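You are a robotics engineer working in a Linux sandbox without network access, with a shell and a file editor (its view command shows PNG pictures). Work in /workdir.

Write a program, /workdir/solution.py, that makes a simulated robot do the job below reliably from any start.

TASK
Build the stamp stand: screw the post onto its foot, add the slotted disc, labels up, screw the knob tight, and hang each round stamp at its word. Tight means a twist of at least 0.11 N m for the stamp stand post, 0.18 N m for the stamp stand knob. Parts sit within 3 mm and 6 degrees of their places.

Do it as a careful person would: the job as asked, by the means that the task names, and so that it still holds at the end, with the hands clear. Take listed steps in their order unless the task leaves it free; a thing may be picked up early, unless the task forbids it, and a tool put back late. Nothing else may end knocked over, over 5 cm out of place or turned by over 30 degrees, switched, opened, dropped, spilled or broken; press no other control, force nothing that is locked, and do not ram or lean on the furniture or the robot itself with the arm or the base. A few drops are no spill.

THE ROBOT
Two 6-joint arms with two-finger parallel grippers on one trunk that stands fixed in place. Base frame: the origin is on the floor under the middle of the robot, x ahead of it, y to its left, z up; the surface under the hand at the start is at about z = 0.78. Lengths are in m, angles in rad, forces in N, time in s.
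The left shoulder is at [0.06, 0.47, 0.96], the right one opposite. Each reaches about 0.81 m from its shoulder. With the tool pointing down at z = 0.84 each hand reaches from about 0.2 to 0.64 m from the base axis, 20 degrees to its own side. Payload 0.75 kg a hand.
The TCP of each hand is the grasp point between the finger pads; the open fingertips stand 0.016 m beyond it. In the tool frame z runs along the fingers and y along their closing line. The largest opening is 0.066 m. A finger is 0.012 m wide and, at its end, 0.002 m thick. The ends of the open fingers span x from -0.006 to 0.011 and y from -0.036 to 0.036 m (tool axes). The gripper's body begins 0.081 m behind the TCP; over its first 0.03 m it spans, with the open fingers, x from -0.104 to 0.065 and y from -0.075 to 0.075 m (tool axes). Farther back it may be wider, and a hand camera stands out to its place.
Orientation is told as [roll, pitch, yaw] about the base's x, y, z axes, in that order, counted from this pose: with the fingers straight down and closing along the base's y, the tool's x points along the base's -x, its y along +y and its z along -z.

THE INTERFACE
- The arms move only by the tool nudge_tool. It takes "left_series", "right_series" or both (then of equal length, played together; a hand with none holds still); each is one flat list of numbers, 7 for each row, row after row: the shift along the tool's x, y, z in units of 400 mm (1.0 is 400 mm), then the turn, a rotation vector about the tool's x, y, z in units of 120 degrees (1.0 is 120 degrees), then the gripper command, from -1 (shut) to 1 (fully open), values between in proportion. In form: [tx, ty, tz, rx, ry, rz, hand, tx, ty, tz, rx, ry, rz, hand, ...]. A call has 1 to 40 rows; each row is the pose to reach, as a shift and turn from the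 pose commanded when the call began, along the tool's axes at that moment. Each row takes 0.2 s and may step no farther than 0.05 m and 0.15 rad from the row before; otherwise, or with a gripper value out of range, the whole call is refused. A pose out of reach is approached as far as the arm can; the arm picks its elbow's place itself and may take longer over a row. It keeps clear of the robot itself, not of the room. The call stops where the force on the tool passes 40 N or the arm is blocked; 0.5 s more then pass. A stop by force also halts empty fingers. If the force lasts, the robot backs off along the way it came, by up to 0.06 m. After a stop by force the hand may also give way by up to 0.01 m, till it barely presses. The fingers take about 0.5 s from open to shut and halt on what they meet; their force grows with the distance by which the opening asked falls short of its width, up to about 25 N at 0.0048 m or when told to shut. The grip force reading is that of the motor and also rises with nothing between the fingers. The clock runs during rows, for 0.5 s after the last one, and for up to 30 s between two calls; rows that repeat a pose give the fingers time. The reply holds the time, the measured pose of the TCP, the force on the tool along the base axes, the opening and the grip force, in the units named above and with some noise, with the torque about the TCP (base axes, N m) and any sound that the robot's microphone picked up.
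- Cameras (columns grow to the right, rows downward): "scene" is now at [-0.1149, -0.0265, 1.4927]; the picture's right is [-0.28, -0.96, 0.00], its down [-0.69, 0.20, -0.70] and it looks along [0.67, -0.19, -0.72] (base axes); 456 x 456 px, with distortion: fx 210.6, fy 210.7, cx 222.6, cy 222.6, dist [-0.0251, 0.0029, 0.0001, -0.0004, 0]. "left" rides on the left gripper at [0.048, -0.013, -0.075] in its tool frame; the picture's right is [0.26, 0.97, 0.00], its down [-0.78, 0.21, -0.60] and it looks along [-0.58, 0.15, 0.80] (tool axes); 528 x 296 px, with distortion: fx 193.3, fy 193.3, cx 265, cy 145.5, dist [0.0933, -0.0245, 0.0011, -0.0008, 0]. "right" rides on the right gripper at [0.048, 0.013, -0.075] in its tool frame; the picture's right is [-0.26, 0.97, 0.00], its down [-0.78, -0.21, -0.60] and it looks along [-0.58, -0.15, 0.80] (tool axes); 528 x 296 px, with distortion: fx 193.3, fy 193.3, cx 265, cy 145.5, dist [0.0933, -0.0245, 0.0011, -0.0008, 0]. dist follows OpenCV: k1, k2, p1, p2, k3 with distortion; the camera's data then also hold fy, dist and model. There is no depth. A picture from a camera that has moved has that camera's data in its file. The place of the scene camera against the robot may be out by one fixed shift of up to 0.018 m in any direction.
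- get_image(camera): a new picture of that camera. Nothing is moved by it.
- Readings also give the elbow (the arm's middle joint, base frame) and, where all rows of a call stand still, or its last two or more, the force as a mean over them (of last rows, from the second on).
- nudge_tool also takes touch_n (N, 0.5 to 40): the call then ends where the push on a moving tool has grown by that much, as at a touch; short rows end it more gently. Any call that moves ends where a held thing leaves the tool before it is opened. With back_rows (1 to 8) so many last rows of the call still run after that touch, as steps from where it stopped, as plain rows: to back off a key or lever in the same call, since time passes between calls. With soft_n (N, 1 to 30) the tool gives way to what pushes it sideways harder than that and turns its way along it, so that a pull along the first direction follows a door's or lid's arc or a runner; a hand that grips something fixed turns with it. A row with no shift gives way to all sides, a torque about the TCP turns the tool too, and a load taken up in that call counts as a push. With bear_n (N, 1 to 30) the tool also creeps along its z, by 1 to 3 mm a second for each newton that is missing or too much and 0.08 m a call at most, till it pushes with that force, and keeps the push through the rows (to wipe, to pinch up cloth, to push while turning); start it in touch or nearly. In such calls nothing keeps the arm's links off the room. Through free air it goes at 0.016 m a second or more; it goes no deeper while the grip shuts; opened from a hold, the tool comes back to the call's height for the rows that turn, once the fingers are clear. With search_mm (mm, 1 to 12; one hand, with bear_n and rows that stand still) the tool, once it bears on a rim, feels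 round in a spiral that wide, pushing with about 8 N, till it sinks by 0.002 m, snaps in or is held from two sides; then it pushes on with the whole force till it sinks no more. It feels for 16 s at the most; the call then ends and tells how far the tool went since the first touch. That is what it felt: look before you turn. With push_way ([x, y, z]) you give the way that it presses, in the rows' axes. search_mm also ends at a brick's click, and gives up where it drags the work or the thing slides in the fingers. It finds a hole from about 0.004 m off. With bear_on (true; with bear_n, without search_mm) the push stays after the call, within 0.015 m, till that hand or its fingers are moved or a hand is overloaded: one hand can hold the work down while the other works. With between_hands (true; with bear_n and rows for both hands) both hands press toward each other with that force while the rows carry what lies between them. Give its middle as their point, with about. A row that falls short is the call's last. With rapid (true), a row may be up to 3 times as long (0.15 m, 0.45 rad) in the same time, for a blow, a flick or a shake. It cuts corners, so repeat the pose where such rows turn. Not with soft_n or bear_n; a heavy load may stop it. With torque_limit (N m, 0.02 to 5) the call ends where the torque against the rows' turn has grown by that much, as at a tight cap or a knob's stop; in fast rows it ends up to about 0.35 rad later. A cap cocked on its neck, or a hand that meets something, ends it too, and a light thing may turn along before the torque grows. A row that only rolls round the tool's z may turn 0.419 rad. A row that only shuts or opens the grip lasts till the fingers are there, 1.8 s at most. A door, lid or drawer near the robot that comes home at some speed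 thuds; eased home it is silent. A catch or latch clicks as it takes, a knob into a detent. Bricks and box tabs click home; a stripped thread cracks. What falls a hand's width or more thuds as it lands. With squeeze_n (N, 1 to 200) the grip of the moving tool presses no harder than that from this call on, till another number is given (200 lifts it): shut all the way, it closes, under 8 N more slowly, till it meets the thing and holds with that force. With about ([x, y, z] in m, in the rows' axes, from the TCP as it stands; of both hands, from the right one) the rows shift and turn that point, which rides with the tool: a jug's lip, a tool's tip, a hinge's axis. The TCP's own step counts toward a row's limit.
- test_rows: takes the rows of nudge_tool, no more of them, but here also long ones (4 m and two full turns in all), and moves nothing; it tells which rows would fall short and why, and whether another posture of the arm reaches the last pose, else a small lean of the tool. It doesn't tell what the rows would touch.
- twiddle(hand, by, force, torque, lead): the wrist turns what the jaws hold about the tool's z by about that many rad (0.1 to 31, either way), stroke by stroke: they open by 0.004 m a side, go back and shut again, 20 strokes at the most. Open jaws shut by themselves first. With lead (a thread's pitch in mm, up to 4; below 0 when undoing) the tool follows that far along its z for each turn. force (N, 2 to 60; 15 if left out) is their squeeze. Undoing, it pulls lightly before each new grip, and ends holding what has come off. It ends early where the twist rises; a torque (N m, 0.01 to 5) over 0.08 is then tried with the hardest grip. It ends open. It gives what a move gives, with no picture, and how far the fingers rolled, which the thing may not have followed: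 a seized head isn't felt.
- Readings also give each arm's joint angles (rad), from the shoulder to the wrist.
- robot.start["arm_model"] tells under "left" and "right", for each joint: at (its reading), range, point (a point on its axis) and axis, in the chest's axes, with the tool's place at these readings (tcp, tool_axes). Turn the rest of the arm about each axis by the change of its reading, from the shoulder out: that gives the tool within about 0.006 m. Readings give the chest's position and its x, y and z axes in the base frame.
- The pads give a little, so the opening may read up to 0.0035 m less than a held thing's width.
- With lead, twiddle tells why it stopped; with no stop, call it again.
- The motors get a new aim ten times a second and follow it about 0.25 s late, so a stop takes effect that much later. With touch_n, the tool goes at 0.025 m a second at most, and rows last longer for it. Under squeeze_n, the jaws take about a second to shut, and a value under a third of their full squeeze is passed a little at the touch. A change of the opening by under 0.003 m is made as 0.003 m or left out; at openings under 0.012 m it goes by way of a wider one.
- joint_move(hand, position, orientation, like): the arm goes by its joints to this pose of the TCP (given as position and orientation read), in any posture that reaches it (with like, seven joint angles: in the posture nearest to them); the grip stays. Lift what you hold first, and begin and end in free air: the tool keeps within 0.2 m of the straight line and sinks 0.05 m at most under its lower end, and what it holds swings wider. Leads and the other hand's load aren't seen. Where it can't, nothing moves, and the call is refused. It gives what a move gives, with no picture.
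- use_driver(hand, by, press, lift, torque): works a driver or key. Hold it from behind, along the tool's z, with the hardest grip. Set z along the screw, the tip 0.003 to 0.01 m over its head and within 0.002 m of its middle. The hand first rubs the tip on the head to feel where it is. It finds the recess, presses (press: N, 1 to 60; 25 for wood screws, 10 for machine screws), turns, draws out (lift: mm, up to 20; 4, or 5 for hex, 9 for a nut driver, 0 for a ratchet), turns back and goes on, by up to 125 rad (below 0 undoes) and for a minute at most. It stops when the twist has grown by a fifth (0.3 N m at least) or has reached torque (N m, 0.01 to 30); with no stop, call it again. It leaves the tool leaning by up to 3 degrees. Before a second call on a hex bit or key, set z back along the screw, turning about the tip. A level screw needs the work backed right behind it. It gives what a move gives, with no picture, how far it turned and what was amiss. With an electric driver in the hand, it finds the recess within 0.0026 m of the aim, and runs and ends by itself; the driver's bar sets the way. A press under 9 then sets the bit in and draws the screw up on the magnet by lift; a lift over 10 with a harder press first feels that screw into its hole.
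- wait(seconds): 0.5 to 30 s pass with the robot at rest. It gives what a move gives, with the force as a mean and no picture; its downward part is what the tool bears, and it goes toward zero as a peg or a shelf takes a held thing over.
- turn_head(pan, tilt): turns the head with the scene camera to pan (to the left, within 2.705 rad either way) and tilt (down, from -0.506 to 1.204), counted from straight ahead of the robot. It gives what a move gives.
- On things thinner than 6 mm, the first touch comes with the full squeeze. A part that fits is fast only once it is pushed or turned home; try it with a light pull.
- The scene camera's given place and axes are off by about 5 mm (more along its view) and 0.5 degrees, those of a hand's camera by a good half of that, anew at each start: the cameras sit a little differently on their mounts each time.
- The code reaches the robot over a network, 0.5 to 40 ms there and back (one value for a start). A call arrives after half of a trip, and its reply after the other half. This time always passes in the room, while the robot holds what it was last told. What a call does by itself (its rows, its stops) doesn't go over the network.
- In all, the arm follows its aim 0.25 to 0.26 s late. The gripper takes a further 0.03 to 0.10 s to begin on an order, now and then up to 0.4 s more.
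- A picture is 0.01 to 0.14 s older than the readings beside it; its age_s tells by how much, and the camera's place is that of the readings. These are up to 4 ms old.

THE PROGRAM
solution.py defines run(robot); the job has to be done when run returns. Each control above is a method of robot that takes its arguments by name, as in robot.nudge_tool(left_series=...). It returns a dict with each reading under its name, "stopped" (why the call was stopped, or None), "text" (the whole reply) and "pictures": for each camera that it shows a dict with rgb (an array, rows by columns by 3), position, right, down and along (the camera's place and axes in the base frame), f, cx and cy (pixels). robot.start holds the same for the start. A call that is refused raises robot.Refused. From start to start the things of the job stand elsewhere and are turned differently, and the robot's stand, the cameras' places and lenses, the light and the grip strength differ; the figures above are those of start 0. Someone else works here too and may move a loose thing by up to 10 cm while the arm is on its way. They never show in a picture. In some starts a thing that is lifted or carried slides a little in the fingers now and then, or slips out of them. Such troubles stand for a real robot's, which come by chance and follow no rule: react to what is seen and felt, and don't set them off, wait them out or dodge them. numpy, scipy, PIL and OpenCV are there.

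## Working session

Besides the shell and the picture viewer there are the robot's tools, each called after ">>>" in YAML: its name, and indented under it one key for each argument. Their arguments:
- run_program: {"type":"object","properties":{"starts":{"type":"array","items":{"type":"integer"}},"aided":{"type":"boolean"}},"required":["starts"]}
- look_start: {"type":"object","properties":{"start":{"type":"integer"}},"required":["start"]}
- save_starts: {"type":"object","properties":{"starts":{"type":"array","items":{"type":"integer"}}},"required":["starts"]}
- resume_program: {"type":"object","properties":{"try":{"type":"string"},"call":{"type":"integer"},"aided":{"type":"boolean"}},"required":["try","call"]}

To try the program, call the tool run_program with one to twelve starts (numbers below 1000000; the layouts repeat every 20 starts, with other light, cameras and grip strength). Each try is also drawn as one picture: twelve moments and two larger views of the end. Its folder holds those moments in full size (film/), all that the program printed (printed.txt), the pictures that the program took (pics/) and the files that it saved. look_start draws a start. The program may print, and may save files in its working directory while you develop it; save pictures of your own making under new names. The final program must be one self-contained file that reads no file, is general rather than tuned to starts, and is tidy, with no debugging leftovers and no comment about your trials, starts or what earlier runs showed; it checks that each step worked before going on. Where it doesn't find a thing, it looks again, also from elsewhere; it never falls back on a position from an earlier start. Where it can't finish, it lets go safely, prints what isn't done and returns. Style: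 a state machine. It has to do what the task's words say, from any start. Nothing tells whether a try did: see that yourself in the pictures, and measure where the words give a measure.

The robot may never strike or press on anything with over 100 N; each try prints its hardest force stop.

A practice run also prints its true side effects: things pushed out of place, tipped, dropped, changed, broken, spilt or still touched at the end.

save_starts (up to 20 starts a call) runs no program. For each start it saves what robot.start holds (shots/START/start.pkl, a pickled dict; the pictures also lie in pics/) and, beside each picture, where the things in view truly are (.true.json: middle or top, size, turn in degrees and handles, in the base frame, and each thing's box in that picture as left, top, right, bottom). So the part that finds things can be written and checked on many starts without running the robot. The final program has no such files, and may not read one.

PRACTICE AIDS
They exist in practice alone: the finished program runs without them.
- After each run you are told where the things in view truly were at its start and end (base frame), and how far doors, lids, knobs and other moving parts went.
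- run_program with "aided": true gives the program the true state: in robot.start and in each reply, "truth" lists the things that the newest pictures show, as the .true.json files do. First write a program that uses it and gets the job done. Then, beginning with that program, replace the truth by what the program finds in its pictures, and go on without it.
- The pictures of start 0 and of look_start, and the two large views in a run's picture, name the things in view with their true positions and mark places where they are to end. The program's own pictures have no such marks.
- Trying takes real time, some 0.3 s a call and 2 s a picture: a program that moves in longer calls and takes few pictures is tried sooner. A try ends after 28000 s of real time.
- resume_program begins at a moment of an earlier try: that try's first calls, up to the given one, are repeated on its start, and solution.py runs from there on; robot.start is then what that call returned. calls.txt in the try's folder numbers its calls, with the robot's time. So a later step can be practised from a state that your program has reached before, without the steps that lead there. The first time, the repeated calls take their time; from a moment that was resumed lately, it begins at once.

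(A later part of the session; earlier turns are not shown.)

```bash
cd /workdir; cat src/c_find.py src/d_arm.py
```

```text
from b_vision import *  # BUILD
# ---------------------------------------------------------------- calibration

ROUGH = [0.015, 0.015, 0.012, 0.05, 0.05, 0.1]       # spreads of a standing part, arm not calibrated
UPRIGHT = [0.006, 0.006, 0.0004, 0.003, 0.003, 0.1]  # the same, arm calibrated
LYING = [0.001, 0.005, 0.005, 0.1, 0.01, 0.01]       # of a lying part, whose x axis points down


class Calibration:
    """Joint offsets, arm bases and camera mounts that make all sights of standing parts agree."""
    ARM_SPREAD = np.array([0.025] * 6 + [0.006] * 3 + [0.005, 0.005, 0.001] + [0.004] * 3 + [0.005] * 3)
    PART_SPREAD = np.array([1, 1, 1e-5, 1e-5, 1e-5, 1])

    def __init__(self, arms):
        self.arms = arms
        self.places = {}
        self.records = []

    def add(self, key, sight):
        """key names a part that has not moved between its sights; None stands for the fingers."""
        if key is not None and key not in self.places:
            self.places[key] = standing(sight.place[:2, 3], yaw=yaw_of(sight.place))
        slack = 0.0005 if key is None else 0.0002 + 0.0015 * np.linalg.norm(sight.pose[:3, 3])
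        soften = np.linalg.inv(np.eye(6) + sight.weight * np.array([slack] * 3 + [0.002] * 3) ** 2)
        weight = soften @ sight.weight
        values, vectors = np.linalg.eigh((weight + weight.T) / 2)
        scale = np.sqrt(np.maximum(values, 0) + 1.0)
        self.records.append((key, sight.view.arm, sight.view.angles, sight.pose,
                             scale[:, None] * vectors.T, vectors.T @ soften @ sight.pull / scale))

    def forget_parts(self):
        self.places = {}
        self.records = [record for record in self.records if record[0] is None]

    def solve(self, tolerances=(1000, 200, 40, 12, 12, 12)):
        size = len(self.ARM_SPREAD)
        first = {arm: size * k for k, arm in enumerate(self.arms)}
        first.update({key: size * len(self.arms) + 6 * k for k, key in enumerate(self.places)})
        prior = 1 / np.r_[np.tile(self.ARM_SPREAD, len(self.arms)), np.tile(self.PART_SPREAD, len(self.places))] ** 2
        for tolerance in tolerances:
            H = np.diag(prior)
            g = prior * np.r_[np.concatenate([arm.errors for arm in self.arms]), np.zeros(6 * len(self.places))]
            for key, arm, angles, pose, scale, rest in self.records:
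                misfit, J = self.linearise(key, arm, angles, pose)
                columns = first[arm] + np.arange(size)
                if key is not None:
                    J, columns = np.hstack([J, np.eye(6)]), np.r_[columns, first[key] + np.arange(6)]
                error, J = scale @ misfit + rest, scale @ J
                w = 1 / (1 + error @ error / tolerance)
                H[np.ix_(columns, columns)] += w * J.T @ J
                g[columns] += w * J.T @ error
            step = -np.linalg.solve(H, g)
            for arm in self.arms:
                arm.set_errors(arm.errors + step[first[arm]:][:size])
            for key in self.places:
                self.places[key] = self.places[key] @ nudge(step[first[key]:][:6] * [1, 1, 0, 0, 0, 1])

    def linearise(self, key, arm, angles, pose):
        """How far the predicted frame lies from the fitted one, and its slope by the arm's errors."""
        tool, axes, points = arm.linkage.chain(angles + arm.offsets)
        camera = tool @ arm.mount
        place = tool if key is None else self.places[key]
        motions = [np.hstack([np.cross(axes, place[:3, 3] - points), axes])]
        for M in (arm.linkage.base, camera):
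            own = M[:3, :3].T
            motions += [np.hstack([own, 0 * own]), np.hstack([np.cross(own, place[:3, 3] - M[:3, 3]), own])]
        motions = np.vstack(motions)
        if key is None:
            motions[:12] = 0
        J = -np.hstack([motions[:, :3] @ place[:3, :3], motions[:, 3:] @ place[:3, :3]]).T
        return between(pose, inverse(camera) @ place), J


# ---------------------------------------------------------------- finding parts

class Plan:
    """A level grid over the desk, onto which pictures are laid out."""
    CELL = 0.002

    def __init__(self, low=(0.14, -0.82), high=(0.66, 0.42)):
        self.low = np.array(low)
        x, y = (np.arange(a, b, self.CELL) for a, b in zip(low, high))
        self.xy = np.stack(np.meshgrid(x, y, indexing="ij"), -1)
        self.height, self.laid = None, {}

    def cell(self, xy):
        return tuple(np.clip(np.round((xy - self.low) / self.CELL).astype(int), 0, np.array(self.xy.shape[:2]) - 1))

    def lay(self, view, paint, z):
        """The paint's likeness at this height, and where the view shows that place from above."""
        if z != self.height:
            self.height, self.laid = z, {}
        if view not in self.laid:
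            eye = view.camera[:3, 3]
            uv = view.project(np.dstack([self.xy, np.full(self.xy.shape[:2], z)])).astype(np.float32)
            steep = np.linalg.norm(self.xy - eye[:2], axis=2) < 1.15 * (eye[2] - z)
            self.laid[view] = uv, view.sample(view.clear, uv) * steep
        uv, shown = self.laid[view]
        return view.sample(view.likeness(paint), uv) * shown, shown

    def mean_over(self, image, reach, shape):
        """The image's mean over a shape laid round each cell; shape(x, y) tells which offsets are in it."""
        cells = int(np.ceil(reach / self.CELL))
        kernel = shape(*np.mgrid[-cells:cells + 1, -cells:cells + 1] * self.CELL).astype(np.float32)
        return cv2.filter2D(image, -1, kernel / kernel.sum(), borderType=cv2.BORDER_CONSTANT)

    def ring(self, image, inner, outer):
        return self.mean_over(image, outer, lambda x, y: (np.hypot(x, y) >= inner) & (np.hypot(x, y) <= outer))

    def bars(self, image, azimuth, radius, length):
        """How much each place looks like the middle of a lying cylinder."""
        def outside(x, y):
            along, across = x * np.cos(azimuth) + y * np.sin(azimuth), y * np.cos(azimuth) - x * np.sin(azimuth)
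            return np.maximum(abs(along) - length / 2, abs(across) - radius)
        reach = np.hypot(length / 2 + 0.008, radius + 0.008)
        return (self.mean_over(image, reach, lambda x, y: outside(x, y) < -0.001)
                - self.mean_over(image, reach, lambda x, y: abs(outside(x, y) - 0.0055) < 0.0025))

    def patches(self, view, paint, z, radius):
        """How much each place looks like a round patch of the paint, and whether it shows."""
        like, shown = self.lay(view, paint, z)
        bands = ((0.25 * radius, 0.92 * radius), (1.1 * radius + 0.002, 1.2 * radius + 0.005))
        cover = [self.ring(shown, *band) for band in bands]
        inside, around = (self.ring(like, *band) / np.maximum(share, 0.3) for band, share in zip(bands, cover))
        shows = (cover[0] > (0.6 if radius > 0.03 else 0.9)) & (cover[1] > 0.4)
        return np.maximum(inside - around, 0) * shows, shows

    def near(self, xy, radius):
        return np.linalg.norm(self.xy - xy, axis=2) < radius


# The round face by which each part is found: its paint, height and radius.
FACES = {"disc": ("plate", 0.004, 0.084), "foot": ("black", 0.01, 0.056),
         **{word: (word, 0.069, 0.011) for word in WORDS},
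         "post": ("steel", 0.084, 0.01), "knob": ("black", 0.018, 0.015)}
CONVINCING, CERTAIN = 0.42, 0.65  # the merit from which a part counts as found, and as past doubt


def likeliest(*options):
    return max(options, key=lambda option: option[0])


def sight_of(view, name, place, spread, reach=0.005):
    """Fits a part that is expected within reach (m) of this place."""
    shape = HEADS[name] if hangs(name, place) and view.held != name else SHAPES[name]
    guess = inverse(view.camera) @ place
    pixels = view.focal[0] * reach / max(np.linalg.norm(guess[:3, 3] + guess[:3, 2] * shape.height), 0.05)
    return Sight(view, shape, guess, spread, np.clip(pixels, 2, 14))


def best_sight(view, name, places, spread, reach, best=None):
    """The best fit of a part from these guesses, the likeliest first; a disc is also tried turned."""
    def score(sight):
        change = inverse(places[0]) @ sight.place
        slide = min(abs(change[2, 3]), 0.008) if view.held == name else 0.0
        return sight.outline - 0.8 * tilt_of(change) - 14 * slide
    turns = np.array([0, 1, -1, 2, -2, 3, -3, 4, -4, 5]) * np.pi / 50 if name == "disc" else [0]
    for place, turn in itertools.product(places, turns):
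        if best and best.outline > 0.92:
            break
        sight = sight_of(view, name, place @ frame(rot_z(turn)), spread, reach)
        if not best or score(sight) > score(best) + 0.06 and sight.count > 0.7 * best.count:
            best = sight
    return best


def confirm(name, views, place, spread, reach=0.005):
    """How well the views agree that the part is about at this place (0 to 1), and just where it is."""
    sights = [sight_of(view, name, place, spread, reach) for view in views]
    sights = [sight for sight in sights if sight.count and sight.shown > 0.75]
    if not sights:
        return 0.0, place
    best = max(sights, key=lambda sight: sight.merit)
    return sum(sight.merit for sight in sights) / (len(sights) + 0.3), best.place


def find(name, views, plan, taken=(), slack=0.004, base=DESK_Z):
    """The best place for a standing part: its merit (0 to 1), its place and its sights.

    taken lists circles (middle, radius) where it is not; slack is how far the views may disagree."""
    paint, height, radius = FACES[name]
    maps = [plan.patches(view, paint, base + height, radius) for view in views]
    size = 2 * int(slack / plan.CELL) + 1
    votes = sum(cv2.blur(cv2.dilate(score, np.ones((size, size))), (size, size)) * shows for score, shows in maps)
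    votes = votes / (sum(shows * 1.0 for _, shows in maps) + 0.5)
    for middle, extent in taken:
        votes[plan.near(middle, extent)] = 0
    best = (0.0, None, [])
    for _ in range(4):
        peak = np.unravel_index(votes.argmax(), votes.shape)
        if votes[peak] < max(0.1, 0.45 * best[0]):
            break
        around = plan.near(plan.xy[peak], 1.5 * slack + 0.002)
        merits, sights = [], []
        for view, (score, shows) in zip(views, maps):
            if shows[peak]:
                cell = np.unravel_index((score * around).argmax(), score.shape)
                sight = None
                if score[cell] > 0.05:
                    sight = best_sight(view, name, [standing(plan.xy[cell], base)],
                                       ROUGH if slack > 0.01 else UPRIGHT, 0.004 + radius / 12)
                merits.append(sight.merit * min(1.0, 0.5 + score[cell]) if sight else 0.0)
                if sight and sight.convincing:
                    sights.append(sight)
        merit = sum(merits) / (len(merits) + 0.3)
        if sights and merit > best[0]:
            middle = np.median([sight.place[:2, 3] for sight in sights], axis=0)
            lead = max(sights, key=lambda sight: sight.support * sight.count).place
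            best = (merit, standing(middle, base, yaw_of(lead)), sights)
        votes[plan.near(plan.xy[peak], radius + slack + 0.01)] = 0
    return best


def find_all(names, views, slack):
    """The place and the sights of each of these parts that shows."""
    plan, found, taken = Plan(), {}, []
    for name in names:
        merit, place, sights = find(name, views, plan, taken, slack)
        log("find", name, round(merit, 2), len(sights))  # BUILD
        if merit > CONVINCING:
            if name == "disc":
                align_slots(sights, place)
            found[name] = place, sights
            taken.append((place[:2, 3], SHAPES[name].radius + 0.008))
    return found


def find_lying(name, views, plan, taken):
    """The best place for a stamp, post or knob that lies on its side: its merit and its place."""
    solids = SHAPES[name].solids
    radius, bottom, top = solids[-1] if name in WORDS else solids[0]
    slope = np.arctan2(solids[0][0] - radius, top - solids[0][2])
    laid = [plan.lay(view, FACES[name][0], DESK_Z + radius) for view in views]
    like = sum(like for like, _ in laid) / (sum(shown for _, shown in laid) + 0.3)
    free = ~np.any([plan.near(middle, extent) for middle, extent in taken], axis=0)
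    best = (0.0, None)
    for azimuth in np.arange(48) * np.pi / 24:
        votes = plan.bars(like, azimuth, radius, top - bottom) * free
        for _ in range(3):
            peak = np.unravel_index(votes.argmax(), votes.shape)
            share = min(1.0, 0.5 + votes[peak])
            if share < max(0.7, best[0]):
                break
            middle = frame(rot_z(azimuth) @ rot_y(np.pi / 2 + slope), [*plan.xy[peak], DESK_Z + radius])
            showing = sorted((view for view, (_, shown) in zip(views, laid) if shown[peak] > 0.99),
                             key=lambda view: np.linalg.norm(view.camera[:3, 3] - middle[:3, 3]))
            for along in (top + bottom) / 2 + (top - bottom) * np.array([0, -0.1, 0.1]):
                merit, place = confirm(name, showing[:3], middle @ frame(None, -along * UP), LYING, 0.004)
                best = likeliest(best, (merit * share, place))
            votes[plan.near(plan.xy[peak], top - bottom)] = 0
    return best


def find_loose(name, views, plan, taken):
    """The best place for a part that stands or lies on the desk: its merit and its place."""
    best = find(name, views, plan, taken)[:2]
    return best if best[0] > CERTAIN or name == "disc" else likeliest(best, find_lying(name, views, plan, taken))


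def label_colours(sights):
    """How much each of the disc's ten labels looks like each word's paint."""
    likeness, weight = np.zeros((10, len(WORDS))), np.full((10, 1), 1e-6)
    near, far, wide = Disc.LABEL
    x, y = np.meshgrid(np.linspace(near + 0.002, far - 0.002, 12), np.linspace(0.0015 - wide, wide - 0.0015, 5))
    patch = np.stack([x.ravel(), y.ravel(), np.full(x.size, Disc.PLATE)], 1)
    for sight in sights:
        view = sight.view
        uv = view.pixels(apply(sight.pose, np.array([patch @ rot_z(k * np.pi / 5).T for k in range(10)])))
        shown = view.sample(view.clear, uv) / np.linalg.norm(sight.pose[:3, 3]) ** 2
        likeness += np.stack([(view.sample(view.likeness(word), uv) * shown).sum(1) for word in WORDS], 1)
        weight += shown.sum(1)[:, None]
    return likeness / weight


def align_slots(sights, place):
    """Numbers the slots of each sight of the disc as they are numbered at this place."""
    for sight in sights:
        turn = rot_z(np.round(between(sight.place, place)[5] / (np.pi / 5)) * np.pi / 5)
        change = np.kron(np.eye(2), turn)
        sight.pose = sight.pose @ frame(turn)
        sight.weight, sight.pull = change.T @ sight.weight @ change, change.T @ sight.pull
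from c_find import *  # BUILD
# ---------------------------------------------------------------- moving an arm

FULL_OPENING = 0.066
GAPE = 0.011             # how much wider than a part the fingers open to go round it
FAST, SLOW = 0.17, 0.05  # m/s


class Trouble(Exception):
    """A step did not go as planned."""


class Arm:
    """One arm. Poses given to it are true ones; it allows for its errors, sag and friction."""
    ROW_TIME = 0.2
    EASY_REACH, FULL_REACH = 0.585, 0.593  # from the shoulder to the wrist
    # A joint rests off its aim by its sag, and trails it by its friction: rad, and rad per N m of weight.
    SAG = np.array([[0, 7, 6.6, 0, 0, 0], [0, 2.2, 0, 22, 5, 0]]) / 1000
    FRICTION = np.array([[2, 6.5, 7.3, 0.8, 1.5, 2], [0, 2.1, 0, 0, 0, 0]]) / 1000
    LEVERS = np.array([0.45, 0.45, 0.35, 0.2, 0.2, 0.07])      # m at the work per rad

    def __init__(self, robot, side):
        self.robot, self.side = robot, side
        shoulder = [0.06, 0.47 if side == "left" else -0.47, 0.96]
        self.nominal, self.linkage = Linkage(shoulder), Linkage(shoulder)
        picture = robot.start["pictures"][side]
        u, _, v = np.linalg.svd(np.array([picture["right"], picture["down"], picture["along"]]).T)
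        self.given_mount = inverse(read_pose(robot.start, side)) @ frame(u @ v, picture["position"])
        self.set_errors(np.zeros(18))
        self.light = None
        self.held = None                    # the part in the fingers
        self.hold = self.first_hold = None  # its frame in the tool's, now and when it was gripped
        self.width, self.aimed_opening = 0.0, FULL_OPENING
        self.lag = {-1: np.zeros(6), 1: np.zeros(6)}  # learnt rest of each joint's error, by its way
        self.read(robot.start)
        self.lose_track()

    def set_errors(self, errors):
        self.errors, self.offsets = errors, errors[:6]
        self.linkage.base = self.nominal.base @ nudge(errors[6:12])
        self.mount = self.given_mount @ nudge(errors[12:])

    def read(self, reply):
        """Takes the joint angles that best suit both the joints' and the tool's readings."""
        self.reply = reply
        mirror = -1 if self.side == "left" else 1
        angles = np.delete(reply[self.side + "_joint angles"], 2) * [mirror, 1, 1, mirror, 1, mirror]
        tool, axes, points = self.nominal.chain(angles)
        measured = read_pose(reply, self.side)
        J = np.vstack([np.cross(axes, tool[:3, 3] - points).T / 0.0001, axes.T / 0.001, np.eye(6) / 0.0005])
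        error = np.r_[(measured - tool)[:3, 3] / 0.0001, rotvec(measured[:3, :3] @ tool[:3, :3].T) / 0.001, np.zeros(6)]
        self.angles = angles + np.linalg.lstsq(J, error, rcond=None)[0]
        self.opening = reply[self.side + "_opening"]

    def pose_at(self, angles):
        return self.linkage.pose(angles + self.offsets)

    def angles_for(self, pose):
        return self.linkage.angles(pose) - self.offsets

    @property
    def pose(self):
        return self.pose_at(self.angles)

    @property
    def lean(self):
        """The hand's lean while the held part is upright."""
        return np.arctan2(-self.hold[0, 2], -self.hold[2, 2])

    @property
    def grips(self):
        return -0.005 < self.opening - self.width < 0.002

    def reaches(self, pose):
        return self.bends_to(pose) and not self.linkage.overreach(pose, self.EASY_REACH).any()

    def bends_to(self, pose):
        return self.linkage.within_limits(self.angles_for(pose))

    def drawn_in(self, pose):
        return shifted(pose, self.linkage.overreach(pose, self.FULL_REACH))

    def view_pose(self, target, yaw, lean, distance):
        """A pose that shows the target just above the fingertips, leaning more where the reach asks it."""
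        heading = self.linkage.heading(target)
        eye_to_target = self.mount[:3, 3] + distance * unit(np.array([-0.23, 0, 1]))
        for extra in np.radians(np.arange(0, 51, 5)):
            R = rot(-extra * spokes(heading)[1]) @ tool_pose(target, yaw, lean)[:3, :3]
            pose = frame(R, target - R @ eye_to_target)
            if self.reaches(pose):
                return pose
        return None

    def look(self):
        return View(self.robot.get_image(camera=self.side)["pictures"][self.side], self)

    def aim(self, angles, ways):
        """The command that brings the joints to these angles, each moving its way (-1, 0 or 1)."""
        weight = self.nominal.gravity(angles)
        lag = (self.lag[1] * (1 + ways) + self.lag[-1] * (1 - ways)) / 2
        sag, friction = self.SAG[0] + self.SAG[1] * weight, self.FRICTION[0] + self.FRICTION[1] * abs(weight)
        return self.nominal.pose(angles - sag - lag + ways * friction)

    def lose_track(self):
        """After a call that moved the robot's aim by itself, that aim is only roughly known."""
        self.command, self.tracking = self.aim(self.angles, np.zeros(6)), False

    def regain_track(self):
        """Gives the robot an absolute aim again; to be called in free air."""
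        if not self.tracking:
            self.command = self.aim(self.angles, np.zeros(6))
            R = self.command[:3, :3] @ rot_y(np.pi)
            turn = [np.arctan2(R[2, 1], R[2, 2]), -np.arcsin(R[2, 0]), np.arctan2(R[1, 0], R[0, 0])]
            try:
                self.read(self.robot.joint_move(hand=self.side, position=self.command[:3, 3].tolist(),
                                                orientation=[float(a) for a in turn],
                                                like=list(self.reply[self.side + "_joint angles"])))
                self.tracking = True
            except self.robot.Refused as refusal:
                print(f"The {self.side} arm goes on with a rough aim: {refusal}")

    def send(self, commands, **options):
        """Plays commanded poses as rows; returns why the robot stopped, or None."""
        rows, last = [], self.command
        for command in commands:
            step = between(last, command)
            count = int(max(np.linalg.norm(step[:3]) / 0.049, np.linalg.norm(step[3:]) / 0.147)) + 1
            rows += [blend(last, command, (k + 1) / count) for k in range(count)]
            last = command
        return self.play(rows, **options)

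    def play(self, rows, **options):
        grip = float(np.clip(2 * self.aimed_opening / FULL_OPENING - 1, -1, 1))
        units = np.array([0.4] * 3 + [np.radians(120)] * 3)
        for start in range(0, len(rows), 40):
            part = rows[start:start + 40]
            series = [float(x) for row in part for x in (*between(self.command, row) / units, grip)]
            self.read(self.robot.nudge_tool(**{self.side + "_series": series}, **options))
            self.command = part[-1]
            if self.reply["stopped"] or "bear_n" in options:
                self.lose_track()
                break
        return self.reply["stopped"]

    def leg(self, start, end, speed):
        """Poses along a straight leg, eased at its ends; the wrist rolls the way that it can."""
        def split(M):
            tilt = turn_onto(-UP, M[:3, 2])
            yaw = yaw_of(tilt.T @ M[:3, :3] @ rot_y(np.pi))
            heading = self.linkage.heading(M[:3, 3])
            return np.r_[M[:3, 3], rotvec(tilt), heading + wrap(yaw - heading)]
        a, b = split(start), split(end)
        seconds = max(np.linalg.norm((b - a)[:3]) / speed, np.linalg.norm((b - a)[3:]) / (3.2 * speed))
        count = int(np.ceil(seconds / self.ROW_TIME + 0.7))
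        t = np.arange(1, count + 1) / count
        shares = t - 0.35 * np.sin(2 * np.pi * t) / (2 * np.pi)
        return [self.drawn_in(frame(rot(x[3:6]) @ rot_z(x[6]) @ rot_y(np.pi), x[:3]))
                for x in a + shares[:, None] * (b - a)]

    def follow(self, poses, free=True, **options):
        """Takes the tool through these poses, one a row; in free air it learns from the result."""
        commands, ways, last = [], np.zeros(6), self.angles
        for pose in poses:
            angles = self.angles_for(pose)
            ways = np.where(abs(angles - last) * self.LEVERS > 0.00012, np.sign(angles - last), ways)
            commands.append(self.aim(angles, ways))
            last = angles
        resting = self.aim(last, ways * [1, 0, 0, 1, 1, 1])
        stopped = self.send(commands + [commands[-1], resting], **options)
        if free and self.tracking:
            gain = 0.6 if len(poses) < 8 else 0.25
            for way, lag in self.lag.items():
                lag += gain * np.clip(self.angles - last, -0.004, 0.004) * (ways == way)
        return stopped

    def move(self, *poses, speed=FAST, free=True, **options):
        path, start = [], self.pose
        for pose in poses:
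            path += self.leg(start, pose, speed)
            start = pose
        stopped = self.follow(path, free, **options)
        if stopped:
            raise Trouble(f"the {self.side} arm stopped: {stopped}")

    def miss(self, pose):
        error = between(pose, self.pose)
        return max(np.linalg.norm(error[:3]), 0.08 * np.linalg.norm(error[3:]))

    def settle(self, pose, tolerance=0.0006):
        """Corrects the tool's pose in free air until it is this close."""
        for _ in range(5):
            if self.miss(pose) < tolerance:
                break
            self.move(pose, speed=SLOW)

    def glide(self, start, end, tolerance):
        """Runs from start to end, again until it arrives no more than this to the side."""
        way = unit((end - start)[:3, 3])
        for attempt in range(4):
            if attempt or self.miss(start) > 0.004:
                self.move(start, speed=SLOW)
            for share in (0.55, 1.0):
                self.move(blend(start, end, share), speed=SLOW)
            if np.linalg.norm(np.cross(way, (self.pose - end)[:3, 3] * [1, 1, 0])) < tolerance * (1 + attempt / 4):
                break
        log("glide", attempt, (self.pose - end)[:3, 3] * 1000)  # BUILD

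    def bear_down(self, depth):
        """Presses on what the tool rests on, by aiming this far below it."""
        angles = self.angles_for(shifted(self.pose, -depth * UP))
        self.send([self.aim(angles, np.sign(angles - self.angles) * [0, 1, 1, 0, 0, 0])])

    def touch_down(self, depth):
        """Lowers the tool in short steps till it stays behind, which shows that its load rests on something."""
        start = self.pose
        for drop in np.arange(0.003, depth, 0.003):
            self.move(shifted(start, -drop * UP), speed=SLOW, free=False)
            log("down", drop * 1000, ((self.pose - start)[2, 3] + drop) * 1000)  # BUILD
            if (self.pose - start)[2, 3] + drop > 0.0025:
                return self.ease_off()
        raise Trouble(f"{called(self.held)} does not come to rest")

    def ease_off(self):
        self.send([self.aim(self.angles, np.zeros(6)) if self.tracking else shifted(self.command, 0.003 * UP)])

    def make_ready(self, width):
        """With the next move the fingers open to go round something this wide."""
        self.width, self.aimed_opening = width, width + GAPE

    def set_opening(self, opening):
        self.aimed_opening = opening
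        self.send([self.command])

    def release(self):
        self.set_opening(self.width + GAPE)

    def roll(self, angle, step=0.41, **options):
        """Rolls the tool about its own axis, by step rad a row at most; returns why it stopped."""
        count = int(abs(angle) / step) + 1
        return self.play([self.command @ frame(rot_z(angle * (k + 1) / count)) for k in range(count)], **options)

    def push(self, step):
        """Shifts the tool by a short step, also where the robot's aim is only roughly known."""
        goal = shifted(self.pose, step)
        if self.tracking:
            self.move(goal, speed=SLOW * 1.5)
        else:
            step = self.drawn_in(goal)[:3, 3] - self.pose[:3, 3]
            self.send([shifted(self.command, step * share) for share in (0.15, 0.4, 0.7, 1, 1)])

    def back_off(self, distance):
        self.push(-distance * self.pose[:3, 2])

    def rest(self, seconds):
        self.read(self.robot.wait(seconds=seconds))

    def twist(self, readings=1):
        """The mean torque (N m) with which the hand turns its work clockwise."""
        moments = [self.reply[self.side + "_moment"][2]]
        while len(moments) < readings:
            self.rest(0.5)
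            moments.append(self.reply[self.side + "_moment"][2])
        return np.mean(moments)
```

```bash
cd /workdir; cat src/e_room.py src/f_bench.py
```

```text
from d_arm import *  # BUILD
# ---------------------------------------------------------------- planning

ROOMY, SNUG = 0.012, 0.003  # clearance that is ample, and the least that will do
HOVER = 0.04                # how far from a part the hand stops to look
# The fingertips' height on a part that is gripped upright, and where it may be gripped when it lies.
GRIPS = {"post": 0.064, "knob": 0.003, "disc": 0.0065, **dict.fromkeys(WORDS, 0.054)}
LYING_GRIPS = {"post": (0.045, 0.068, 0.02, 0.1), "knob": (0.009,), **dict.fromkeys(WORDS, (0.034, 0.06))}
PADS = frame(None, (0.003, 0, Fingers.TIP - 0.003))  # what a held part swings about
LEANS = np.radians([0, 12, 22, -12, 32, -22, 42])
YAWS = np.radians(np.arange(-150, 151, 15))  # counted from the arm's heading
HAND_BOXES = (((-25, -77, -110), (25, 77, -75)), ((41, -29, -110), (69, 29, -67)),
              ((-106, -30, -140), (-30, 30, -85)), ((-40, -40, -200), (40, 40, -140)))


def girth(name, height=None):
    """A part's width at this height on it, or where it is gripped upright."""
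    height = GRIPS[name] if height is None else height
    return 2 * max(radius for radius, bottom, top in SHAPES[name].solids if bottom <= height <= top)


def hand_balls(opening):
    """The hand as balls (x, y, z, radius) in the tool's frame."""
    fingers, balls = Fingers(opening), []
    for side in (-1, 1):
        for back in np.array([0, 5, 10, 16, 23, 31, 40, 50, 60, 72, 85]) / 1000:
            corners = np.array([fingers.corner(side, *which, back) for which in ((0, 0), (0, 1), (1, 1), (1, 0))])
            balls += [(*point, 0.04 * back) for point in (*corners, *(corners + np.roll(corners, 1, 0)) / 2)]
    for low, high in HAND_BOXES:
        grid = np.meshgrid(*(np.linspace(a, b, (b - a) // 22 + 2) / 1000 for a, b in zip(low, high)))
        balls += [(*point, 0.008) for point in np.stack(grid, -1).reshape(-1, 3)]
    return np.array(balls)


def part_balls(name, hold):
    """A held part as balls in the tool's frame."""
    points = np.vstack(hoops(name, 0.02))
    return np.c_[apply(hold, points), np.zeros(len(points))]


def grasp(name, place, yaw, lean, off_axis=0.003):
    """The tool's pose for gripping an upright part; the pads' middle lies off the tool's axis."""
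    turned = tool_pose((0, 0, 0), yaw, lean)
    pad = np.array([off_axis, 0, Fingers.TIP - 0.005])
    lowest = min(apply(turned, Fingers(0).corner(1, near, 0, 0))[2] for near in (0, 1))
    return shifted(turned, place[:3, 3] + np.r_[-apply(turned, pad)[:2], GRIPS[name] - lowest])


def clears_desk(pose, width):
    balls = hand_balls(width + GAPE)
    return (apply(pose, balls[:, :3])[:, 2] - 2 * balls[:, 3]).min() > DESK_Z + 0.002


def righting_leans(name):
    """The leans with which a part that lies can be gripped and then stood up."""
    return [lean for lean in np.radians([42, -42, 52, -52, 62, -62, 72])
            if clears_desk(grasp(name, standing((0, 0)), 0.0, lean), girth(name))]


def lying_grasps(name, place):
    """All ways to grip a part that lies: their cost, the tool's pose and the part's width there."""
    for height, pitch, roll, flip in itertools.product(LYING_GRIPS[name], np.radians([0, 25, -25, 45, -45]),
                                                       np.radians([0, 15, -15, 30, -30, 45, -45]), (0, np.pi)):
        turned = tool_pose((0, 0, 0), roll, np.pi / 2 + pitch) @ frame(rot_z(flip))
        pose = place @ frame(turned[:3, :3], height * UP - (turned @ PADS)[:3, 3])
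        if clears_desk(pose, girth(name, height)):
            yield abs(pitch) + 2 * abs(roll) + 10 * abs(height - LYING_GRIPS[name][0]), pose, girth(name, height)


def lean_cost(lean):
    return 1.5 * abs(lean) + 3 * lean ** 2 + 0.2 * (lean < 0)


def hand_for(pose, hold, place):
    """The pose, corrected so that the held part is at the place and along its axis."""
    R = turn_onto((pose @ hold)[:3, 2], place[:3, 2]) @ pose[:3, :3]
    return frame(R, place[:3, 3] - R @ hold[:3, 3])


def backed_off(pose, distance=HOVER):
    return shifted(pose, -distance * pose[:3, 2])


def cheapest(*options):
    return min(options, key=lambda option: option[0])


class Goal:
    """A place for a part, with the shifts (m) from which it is brought there.

    touching names the parts that it is to touch; facing is the yaw from which the camera sees best."""

    def __init__(self, place, shifts=(), touching=(), facing=None):
        self.place, self.shifts, self.touching, self.facing = place, shifts, touching, facing

    def way(self, pose):
        return [shifted(pose, shift) for shift in self.shifts] + [pose] if self.shifts else [backed_off(pose), pose]


class Room:
    """Where the parts are, and how far a hand keeps from them and from the rest of the desk."""
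    # Things that are not part of the job stand behind it: how far behind, and how high at most.
    BEHIND = ((0.025, 0.075), (0.075, 0.19), (0.14, 1.0))

    def __init__(self):
        self.places = {}
        self.back = 0.0

    def put(self, name, place):
        self.places[name] = place
        self.back = max(self.back, place[0, 3] + SHAPES[name].radius)

    def footprints(self, but):
        return [footprint(name, place) for name, place in self.places.items() if name not in but]

    def ceiling(self):
        """A height that clears all parts."""
        tops = [place[2, 3] + SHAPES[name].height for name, place in self.places.items()]
        return max(tops + [DESK_Z + SHAPES["post"].height]) + 0.022

    def trespass(self, points, radii):
        """How far these balls reach into the space where other things may stand."""
        return max(0, *((np.minimum(points[:, 0] - self.back - behind, DESK_Z + height - points[:, 2]) + radii).max()
                        for behind, height in self.BEHIND))

    def clearance(self, points, radii, ignoring=()):
        """How far these balls keep from the desk and the parts."""
        low = points[:, 2] < self.ceiling()
        points, radii = points[low], radii[low]
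        gaps = [(points[:, 2] - DESK_Z - radii)[radii > 0.001].min(initial=ROOMY)]
        for name, place in self.places.items():
            shape = SHAPES[name]
            if name in ignoring or not len(points):
                continue
            local = apply(inverse(place), points)
            radial, z = np.hypot(local[:, 0], local[:, 1]), local[:, 2]
            if radial.min() < shape.radius + 2 * ROOMY:
                for radius, bottom, top in shape.solids:
                    beside, beyond = radial - radius, np.maximum(bottom - z, z - top)
                    outside = np.hypot(np.maximum(beside, 0), np.maximum(beyond, 0))
                    gaps.append((outside + np.minimum(np.maximum(beside, beyond), 0) - radii).min())
        return min(gaps + [ROOMY])

    def aloft(self, pose, balls):
        """The pose raised until these balls clear all parts."""
        lowest = (apply(pose, balls[:, :3])[:, 2] - balls[:, 3]).min()
        return shifted(pose, max(self.ceiling() - lowest, 0) * UP)

    def way_cost(self, arm, way, balls, ignoring):
        """The cost of coming down to the first of these poses and going on through them."""
        top = self.aloft(way[0], balls)
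        if not all(map(arm.reaches, way)) or not arm.bends_to(arm.drawn_in(top)):
            return np.inf
        poses = [arm.drawn_in(blend(a, b, share)) for a, b in zip([top, *way], way) for share in (0.25, 0.5, 0.75, 1)]
        points, radii = np.vstack([apply(pose, balls[:, :3]) for pose in poses]), np.tile(balls[:, 3], len(poses))
        gap = self.clearance(points, radii, ignoring)
        return np.inf if gap < SNUG else 6 * (1 - gap / ROOMY) ** 2 + 100 * self.trespass(points, radii)

    def grasp_cost(self, arm, name, goal, pose, width):
        """The cost of the hand's way to this pose at the goal, with the part in its open fingers."""
        if not arm.reaches(pose):
            return np.inf
        balls = np.vstack([hand_balls(width + GAPE), part_balls(name, inverse(pose) @ goal.place)])
        return self.way_cost(arm, goal.way(pose), balls, (name, *goal.touching))

    def best_yaw(self, arm, name, goal, lean):
        """The cheapest turn of the hand round the part's axis at this goal: the cost and the tool's pose."""
        if lies(goal.place):
            options = [(0.0, goal.place @ grasp(name, frame(), np.pi * (lean < 0), lean))]
        else:
            yaws, costs = arm.linkage.heading(goal.place[:3, 3]) + YAWS, 0.1 * abs(YAWS)
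            if goal.facing is not None:
                costs = costs + 0.25 * wrap(yaws - goal.facing) ** 2
            options = ((cost, grasp(name, goal.place, yaw, lean)) for cost, yaw in sorted(zip(costs, yaws)))
        best = (np.inf, None)
        for cost, pose in options:
            if cost < best[0]:
                best = cheapest(best, (cost + self.grasp_cost(arm, name, goal, pose, girth(name)), pose))
        return best

    def best_grasp(self, arm, name, *goals, limit=np.inf):
        """The cheapest grasp that suits all these goals: the cost and the tool's pose at each."""
        best = (limit, None)
        for lean in LEANS:
            cost, poses = lean_cost(lean), []
            for goal in goals:
                if cost < best[0]:
                    more, pose = self.best_yaw(arm, name, goal, lean)
                    cost, poses = cost + more, [*poses, pose]
            best = cheapest(best, (cost, poses))
        return best if best[1] else (np.inf, None)
from e_room import *  # BUILD
# ---------------------------------------------------------------- looking and handling

# Views of the desk: the place looked at (x, y), and the hand's yaw and lean in degrees.
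SURVEY = {
    "left": ((0.25, -0.1, 0, -10), (0.4, 0.0, 0, -10), (0.4, 0.05, 30, -10), (0.55, 0.05, 90, -10),
             (0.4, 0.1, 60, -10), (0.4, 0.08, 10, 20), (0.25, 0.2, -90, -10), (0.35, 0.2, -120, -10)),
    "right": ((0.4, -0.45, -120, -10), (0.45, -0.4, -90, -10), (0.55, -0.05, -90, -10), (0.45, -0.4, -60, -10),
              (0.4, -0.45, -30, -10), (0.4, -0.25, -30, -10), (0.25, -0.1, 0, -10), (0.35, -0.25, 30, 20),
              (0.4, -0.3, 60, -10), (0.35, -0.35, 120, -10), (0.4, -0.35, 150, -10), (0.4, -0.25, 150, -10),
              (0.4, -0.15, 150, -10)),
}
PARKED = {"left": tool_pose((0.27, 0.36, 1.05), -0.4), "right": tool_pose((0.28, -0.48, 1.05), 0.0)}
CLOSE_UP = [0.005, 0.005, 0.0015, 0.01, 0.01, 0.05]
HELD = [0.001, 0.001, 0.001, 0.015, 0.03, 0.05]     # the spreads of a part that has stayed put in the fingers
SLIPPED = [0.003, 0.003, 0.003, 0.03, 0.06, 0.05]
# A way to move a part on the desk: the arm, its poses at both ends, the width it grips and the new place.
Move = collections.namedtuple("Move", "arm start end width place")


class Lost(Trouble):
    """A part is not where it was."""

    def __init__(self, name):
        super().__init__(f"{called(name)} is not where it was")
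        self.name = name


class Bench:
    """Both arms at the desk: finding parts, picking them up and setting them down."""

    def __init__(self, robot):
        self.left, self.right = self.arms = Arm(robot, "left"), Arm(robot, "right")
        self.room = Room()
        self.first_views = []  # of the desk before anything was touched
        self.area = []         # places where parts have stood; the desk between them is free to use
        self.origins = {}      # where each part was last picked up
        self.missed = {}       # where a part has failed to show since then

    # ------------------------------------------------------------ getting about

    def balls(self, arm):
        hand = hand_balls(round(max(arm.opening, arm.aimed_opening), 3))
        return np.vstack([hand, part_balls(arm.held, arm.hold)]) if arm.held else hand

    def aloft(self, arm, pose):
        return self.room.aloft(pose, self.balls(arm))

    def park(self, arm):
        if apart(arm.pose, PARKED[arm.side]) > 0.03:
            arm.regain_track()
            arm.move(self.aloft(arm, arm.pose), PARKED[arm.side])

    def travel(self, arm, pose):
        """Goes up clear of all parts, across and down to the pose, the other arm out of the way."""
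        self.park(self.left if arm is self.right else self.right)
        arm.regain_track()
        if apart(arm.pose, pose) < 0.005 and arm.miss(at_height(pose, arm.pose[2, 3])) < 0.008:
            arm.move(pose, speed=SLOW)
        else:
            ends = self.aloft(arm, arm.pose), self.aloft(arm, pose)
            dip = max((self.aloft(arm, passing) - passing)[2, 3] for passing in arm.leg(*ends, FAST))
            arm.move(*(shifted(end, dip * UP) for end in ends), pose)

    # ------------------------------------------------------------ looking

    def views(self, arm, outlooks, distance=0.28, z=DESK_Z + 0.03):
        found, hand = [], hand_balls(FULL_OPENING)
        arm.aimed_opening = 0.0 if arm.held else FULL_OPENING
        for x, y, yaw, lean in outlooks:
            pose = arm.view_pose(np.array([x, y, z]), np.radians(yaw), np.radians(lean), distance)
            if pose is not None and self.area:
                pose = shifted(pose, [-self.room.trespass(apply(pose, hand[:, :3]), hand[:, 3]), 0, 0])
            if pose is not None and arm.reaches(pose):
                self.travel(arm, pose)
                found.append(self.look_at_held(arm) if arm.held else arm.look())
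        return found

    def survey(self):
        return [view for arm in self.arms for view in self.views(arm, SURVEY[arm.side])]

    def views_round(self, middle, radius, distance):
        """Views from four sides of places on a circle, a little above this middle."""
        arm = self.left if middle[1] > 0 else self.right
        yaws = arm.linkage.heading(middle) + np.radians([-135, -45, 45, 135])
        outlooks = [(*(middle[:2] + radius * spokes(yaw)[0][:2]), np.degrees(yaw), -10) for yaw in yaws]
        return self.views(arm, outlooks, distance, middle[2] + 0.02)

    def calibrate(self, views):
        """Finds the arms' errors from the fingers and from parts that several views show."""
        calibration, self.first_views = Calibration(self.arms), views
        for arm in self.arms:
            sights = [Sight(view, Fingers(view.opening), inverse(arm.mount), [0.004] * 3 + [0.005] * 3, 20)
                      for view in views if view.arm is arm]
            for sight in sorted(sights, key=lambda sight: -sight.support)[:3]:
                calibration.add(None, sight)
        calibration.solve()
        for view in views:
            view.mask_fingers()
        for names, slack in ((("disc", "foot", *WORDS[:8]), 0.025), (tuple(FACES), 0.004)):
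            calibration.forget_parts()
            for name, (place, sights) in find_all(names, views, slack).items():
                calibration.places[name] = place
                for sight in sights:
                    calibration.add(name, sight)
            calibration.solve()
        for name, place in calibration.places.items():
            self.room.put(name, place)
            self.area.append(place[:2, 3])

    def find_on_desk(self, name, views, astray):
        """Looks for a part apart from those that are not astray; returns its place or None.

        What is doubtful is looked at from near by; what seemed to lie there from the first is something else."""
        taken = [(middle, radius + 0.004) for middle, radius in self.room.footprints(but=astray)]
        plan = Plan(high=(self.room.back + 0.1, 0.42))
        for _ in range(3):
            merit, place = find_loose(name, views, plan, taken)
            log("refind", name, merit, place is not None and place[:3, 2:].T, truth(name))  # BUILD
            if merit < CONVINCING / 2:
                break
            middle, radius = footprint(name, place)
            decoy = lies(place) and confirm(name, self.first_views, place, LYING, 0.002)[0] > max(0.8 * merit, 0.3)
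            log("decoy", decoy, lies(place) and confirm(name, self.first_views, place, LYING, 0.002)[0])  # BUILD
            if merit < CERTAIN and not decoy:
                near = Plan(middle - radius - 0.05, middle + radius + 0.05)
                merit, place = find_loose(name, self.views_round(np.r_[middle, DESK_Z], 0.0, 0.27), near, taken)
                log("closer", name, merit, place is not None and place[:3, 2:].T, truth(name))  # BUILD
            if merit > (CERTAIN if middle[0] > self.room.back + 0.02 else CONVINCING + 0.05) and not decoy:
                return place
            taken.append((middle, radius))
        return None

    def sight(self, view, name, reach=0.005):
        """Fits a part about at its place, leaving out what other parts may cover."""
        expected = self.room.places[name]
        others = {other: place for other, place in self.room.places.items() if other != name}
        offsets = [0 * UP] if name == "disc" else [0 * UP, *(0.6 * reach * spokes(np.arange(4) * np.pi / 2)[0])]
        return best_sight(view.without(others, above=top_of(name, expected) - 0.01), name,
                          [shifted(expected, offset) for offset in offsets], LYING if lies(expected) else CLOSE_UP, reach)

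    def astray(self, views, name, tolerance):
        """Whether some of the views take in the part's place, and none of them shows it there."""
        sights = (self.sight(view, name, 0.003) for view in views)
        misses = [np.linalg.norm((sight.place - self.room.places[name])[:3, 3]) if sight.convincing else np.inf
                  for sight in sights if sight.count and sight.shown > 0.5]
        log("misses", name, np.array(misses) * 1000)  # BUILD
        return min(misses, default=0.0) > tolerance

    def locate(self, view, name, reach=0.005):
        """Corrects a part's place from a picture taken near it.

        A part that does not show is lost, unless a search has already found it at this same place."""
        sight, expected = self.sight(view, name, reach), self.room.places[name]
        log("locate", name, sight, expected)  # BUILD
        found_again = name in self.missed and apart(self.missed[name], expected) < 0.004
        if sight.count >= 14 and sight.convincing:
            place = sight.place
            self.room.places[name] = place if lies(place) else standing(place[:2, 3], place[2, 3], yaw_of(place))
        elif sight.count >= 14 and not found_again:
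            self.missed[name] = expected
            raise Lost(name)
        return self.room.places[name]

    def look_at_held(self, arm, strict=False):
        """Measures how the part lies in the fingers, where it may have slid or swung; returns the picture."""
        if not arm.grips:
            raise Trouble(f"{called(arm.held)} has slipped from the grip")
        view, place = arm.look(), arm.pose @ arm.hold
        slipped = [shifted(arm.pose @ PADS @ frame(rot_y(swing)) @ inverse(PADS) @ arm.first_hold, -slide * UP)
                   for slide in np.arange(5) * 0.005 for swing in (0, -0.06, 0.06, -0.13, 0.13, -0.22, 0.22)]
        sight = best_sight(view, arm.held, [place, *slipped], SLIPPED, 0.004,
                           sight_of(view, arm.held, place, HELD, 0.001))
        log("held", arm.held, sight, arm.pose @ arm.hold)  # BUILD
        if sight.convincing:
            arm.hold = arm.mount @ sight.pose
        elif strict:
            raise Trouble(f"{called(arm.held)} does not lie in the fingers as it was gripped")
        return view.without({arm.held: arm.pose @ arm.hold})

    def check_hold(self, arm, strict=False):
        """Looks at the held part, and does not go on with a hold that has given way; returns the picture."""
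        view = self.look_at_held(arm, strict)
        slide = (inverse(arm.hold) @ PADS - inverse(arm.first_hold) @ PADS)[2, 3]
        if slide > 0.01 or tilt_of(inverse(arm.first_hold) @ arm.hold) > 0.25:
            raise Trouble(f"{called(arm.held)} has shifted in the fingers")
        return view

    # ------------------------------------------------------------ picking up and setting down

    @staticmethod
    def close_on(arm, name):
        arm.set_opening(0.0)
        if not arm.grips:
            log("opening", arm.opening)  # BUILD
            raise Lost(name)

    def grip(self, arm, name, pose, width):
        """Grips the part as planned, following any small shift of it."""
        planned = inverse(self.room.places[name]) @ pose
        arm.make_ready(width)
        self.travel(arm, backed_off(pose))
        pose = self.locate(arm.look(), name) @ planned
        arm.move(backed_off(pose, HOVER / 2), pose, speed=SLOW)
        arm.settle(self.locate(arm.look(), name, 0.003) @ planned, 0.0012)
        log("grip", name, between(self.room.places[name] @ planned, arm.pose) * 1000, truth(name))  # BUILD
        self.close_on(arm, name)
        self.origins[name] = self.room.places.pop(name)
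        self.missed.pop(name, None)
        hold = inverse(arm.pose) @ self.origins[name]
        hold[1, 3] = 0.0
        spin = 0.0 if name == "disc" else np.arctan2(-hold[1, 0], hold[1, 1])
        arm.held = name
        arm.hold = arm.first_hold = hold @ frame(rot_z(spin))

    def pick(self, arm, name, pose, width):
        """Grips the part and lifts it: straight up where nothing is above it, else the way the hand came."""
        self.grip(arm, name, pose, width)
        raised = shifted(arm.pose, 0.004 * UP)
        open_above = self.room.way_cost(arm, [raised], self.balls(arm), ()) < 0.5
        arm.move(raised, shifted(arm.pose, HOVER * UP) if open_above else backed_off(arm.pose), speed=SLOW)
        self.check_hold(arm)

    def let_go(self, arm, place):
        """Opens the fingers round the part, which rests at this place, and draws them back."""
        name, arm.held = arm.held, None
        yaw = yaw_of(arm.pose @ arm.hold)
        self.room.places[name] = place if lies(place) else standing(place[:2, 3], place[2, 3], yaw)
        arm.release()
        arm.back_off(HOVER)

    def set_down(self, arm, place, pose):
        """Sets the held part on the desk at this place, the hand turned about as in this pose."""
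        name = arm.held
        self.travel(arm, backed_off(hand_for(pose, arm.hold, place)))
        self.look_at_held(arm)
        arm.move(shifted(hand_for(pose, arm.hold, place), 0.004 * UP), speed=SLOW, free=False)
        arm.touch_down(0.025)
        self.let_go(arm, place)
        self.locate(arm.look(), name)

    def way_back(self, arm):
        """The place nearest to where the held part came from at which the hand can set it down, and the hand's pose."""
        name, origin = arm.held, self.origins[arm.held]
        pose = origin @ inverse(arm.first_hold)
        if lies(origin) or not hangs(name, origin) and self.room.grasp_cost(arm, name, Goal(origin), pose, arm.width) < 2:
            return origin, pose
        for spot in self.free_spots(name, origin):
            cost, pose = self.room.best_yaw(arm, name, Goal(spot), arm.lean)
            if cost < np.inf:
                return spot, pose
        raise Trouble(f"there is no room to set down {called(name)}")

    def put_back(self, arm):
        self.set_down(arm, *self.way_back(arm))

    def lower_slipped(self, arm):
        """Stands down a part that has slid till the fingers hold only its thin end."""
        name = arm.held
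        arm.regain_track()
        if apart(arm.pose @ PADS, self.origins[name]) > 0.015:
            slid = (SHAPES[name].height - GRIPS[name]) * UP
            arm.hold = arm.first_hold @ frame(None, -slid)
            self.travel(arm, shifted(self.way_back(arm)[1], slid + 0.004 * UP))
        arm.touch_down((arm.pose @ PADS)[2, 3] - DESK_Z)
        self.let_go(arm, standing((arm.pose @ PADS)[:2, 3]))

    # ------------------------------------------------------------ moving parts on the desk

    def free_spots(self, name, here, keep_off=()):
        """Places within the parts' area, but outside these circles, where the part could stand; the nearest first."""
        xy = Plan(np.min(self.area, axis=0), np.max(self.area, axis=0)).xy[::8, ::8].reshape(-1, 2)
        others = [(middle, radius + SHAPES[name].radius + 0.016) for middle, radius in self.room.footprints(but=[name])]
        for middle, radius in (*others, *keep_off):
            xy = xy[np.linalg.norm(xy - middle, axis=1) > radius]
        return sorted(map(standing, xy), key=lambda spot: apart(spot, here))

    def takings(self, name, place):
        """The grasps by which either arm could take the part from this place and stand it: cost, arm, lean, pose."""
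        leans = righting_leans(name) if lies(place) else LEANS
        return [(cost, arm, lean, pose) for arm in self.arms for lean in leans
                for cost, pose in [self.room.best_yaw(arm, name, Goal(place), lean)] if cost < np.inf]

    def plan_shift(self, name, goals, keep_off, limit):
        """The best Move, if any, that stands the part where the right hand can take it well for these goals."""
        here, best = self.room.places[name], (limit, None)
        firsts = [(cost + lean_cost(lean), arm, lean, pose) for cost, arm, lean, pose in self.takings(name, here)]
        least = min((first[0] for first in firsts), default=np.inf)
        last = self.room.best_grasp(self.right, name, *goals)[0] if goals else 0.0
        for spot in self.free_spots(name, here, keep_off):
            carry = 4 * apart(spot, here)
            if least + carry + last < best[0]:
                onward = self.room.best_grasp(self.right, name, Goal(spot), *goals, limit=best[0] - least - carry)[0]
                for first, arm, lean, pose in firsts:
                    if first + carry + onward < best[0]:
                        second, end = self.room.best_yaw(arm, name, Goal(spot), lean)
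                        best = cheapest(best, (first + second + carry + onward, Move(arm, pose, end, girth(name), spot)))
        return best[1]

    def easy_to_right(self, name, place):
        return any(cost < 1.0 for cost, *_ in self.takings(name, place))

    def plan_laying(self, name, keep_off):
        """A Move, if any, that lays a fallen part where it is clear of the others and easy to stand up."""
        here = self.room.places[name]
        middle = standing(footprint(name, here)[0])
        grasps = sorted(((cost + self.room.grasp_cost(arm, name, Goal(here), pose, width), arm, pose, width)
                         for arm in self.arms for cost, pose, width in lying_grasps(name, here)), key=lambda grasp: grasp[0])
        grasps = [grasp for grasp in grasps[:8] if grasp[0] < np.inf]
        for spot in self.free_spots(name, middle, keep_off)[::3] if grasps else ():
            for turn in np.radians([0, 45, -45, 90, -90, 135, -135, 180]):
                carry = spot @ frame(rot_z(turn)) @ inverse(middle)
                place = carry @ here
                if apply(place, np.vstack(hoops(name)))[:, 0].min() > np.min(self.area, axis=0)[0] - 0.01:
                    for _, arm, pose, width in grasps:
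                        if self.room.grasp_cost(arm, name, Goal(place), carry @ pose, width) < 0.5:
                            if self.easy_to_right(name, place):
                                return Move(arm, pose, carry @ pose, width, place)
                            break
        return None

    def shift(self, name, goals, keep_off, limit):
        """Stands the part elsewhere, or first lays it better for that; tells whether there was a way."""
        here = self.room.places[name]
        move = (lies(here) and not self.easy_to_right(name, here) and self.plan_laying(name, keep_off)
                or self.plan_shift(name, goals, keep_off, limit))
        if move:
            log("shift", name, move.arm.side, move.place[:3, 2:].T, move.width, 180 - np.degrees(tilt_of(move.start)))  # BUILD
            self.pick(move.arm, name, move.start, move.width)
            self.set_down(move.arm, move.place, move.end)
        return bool(move)
```

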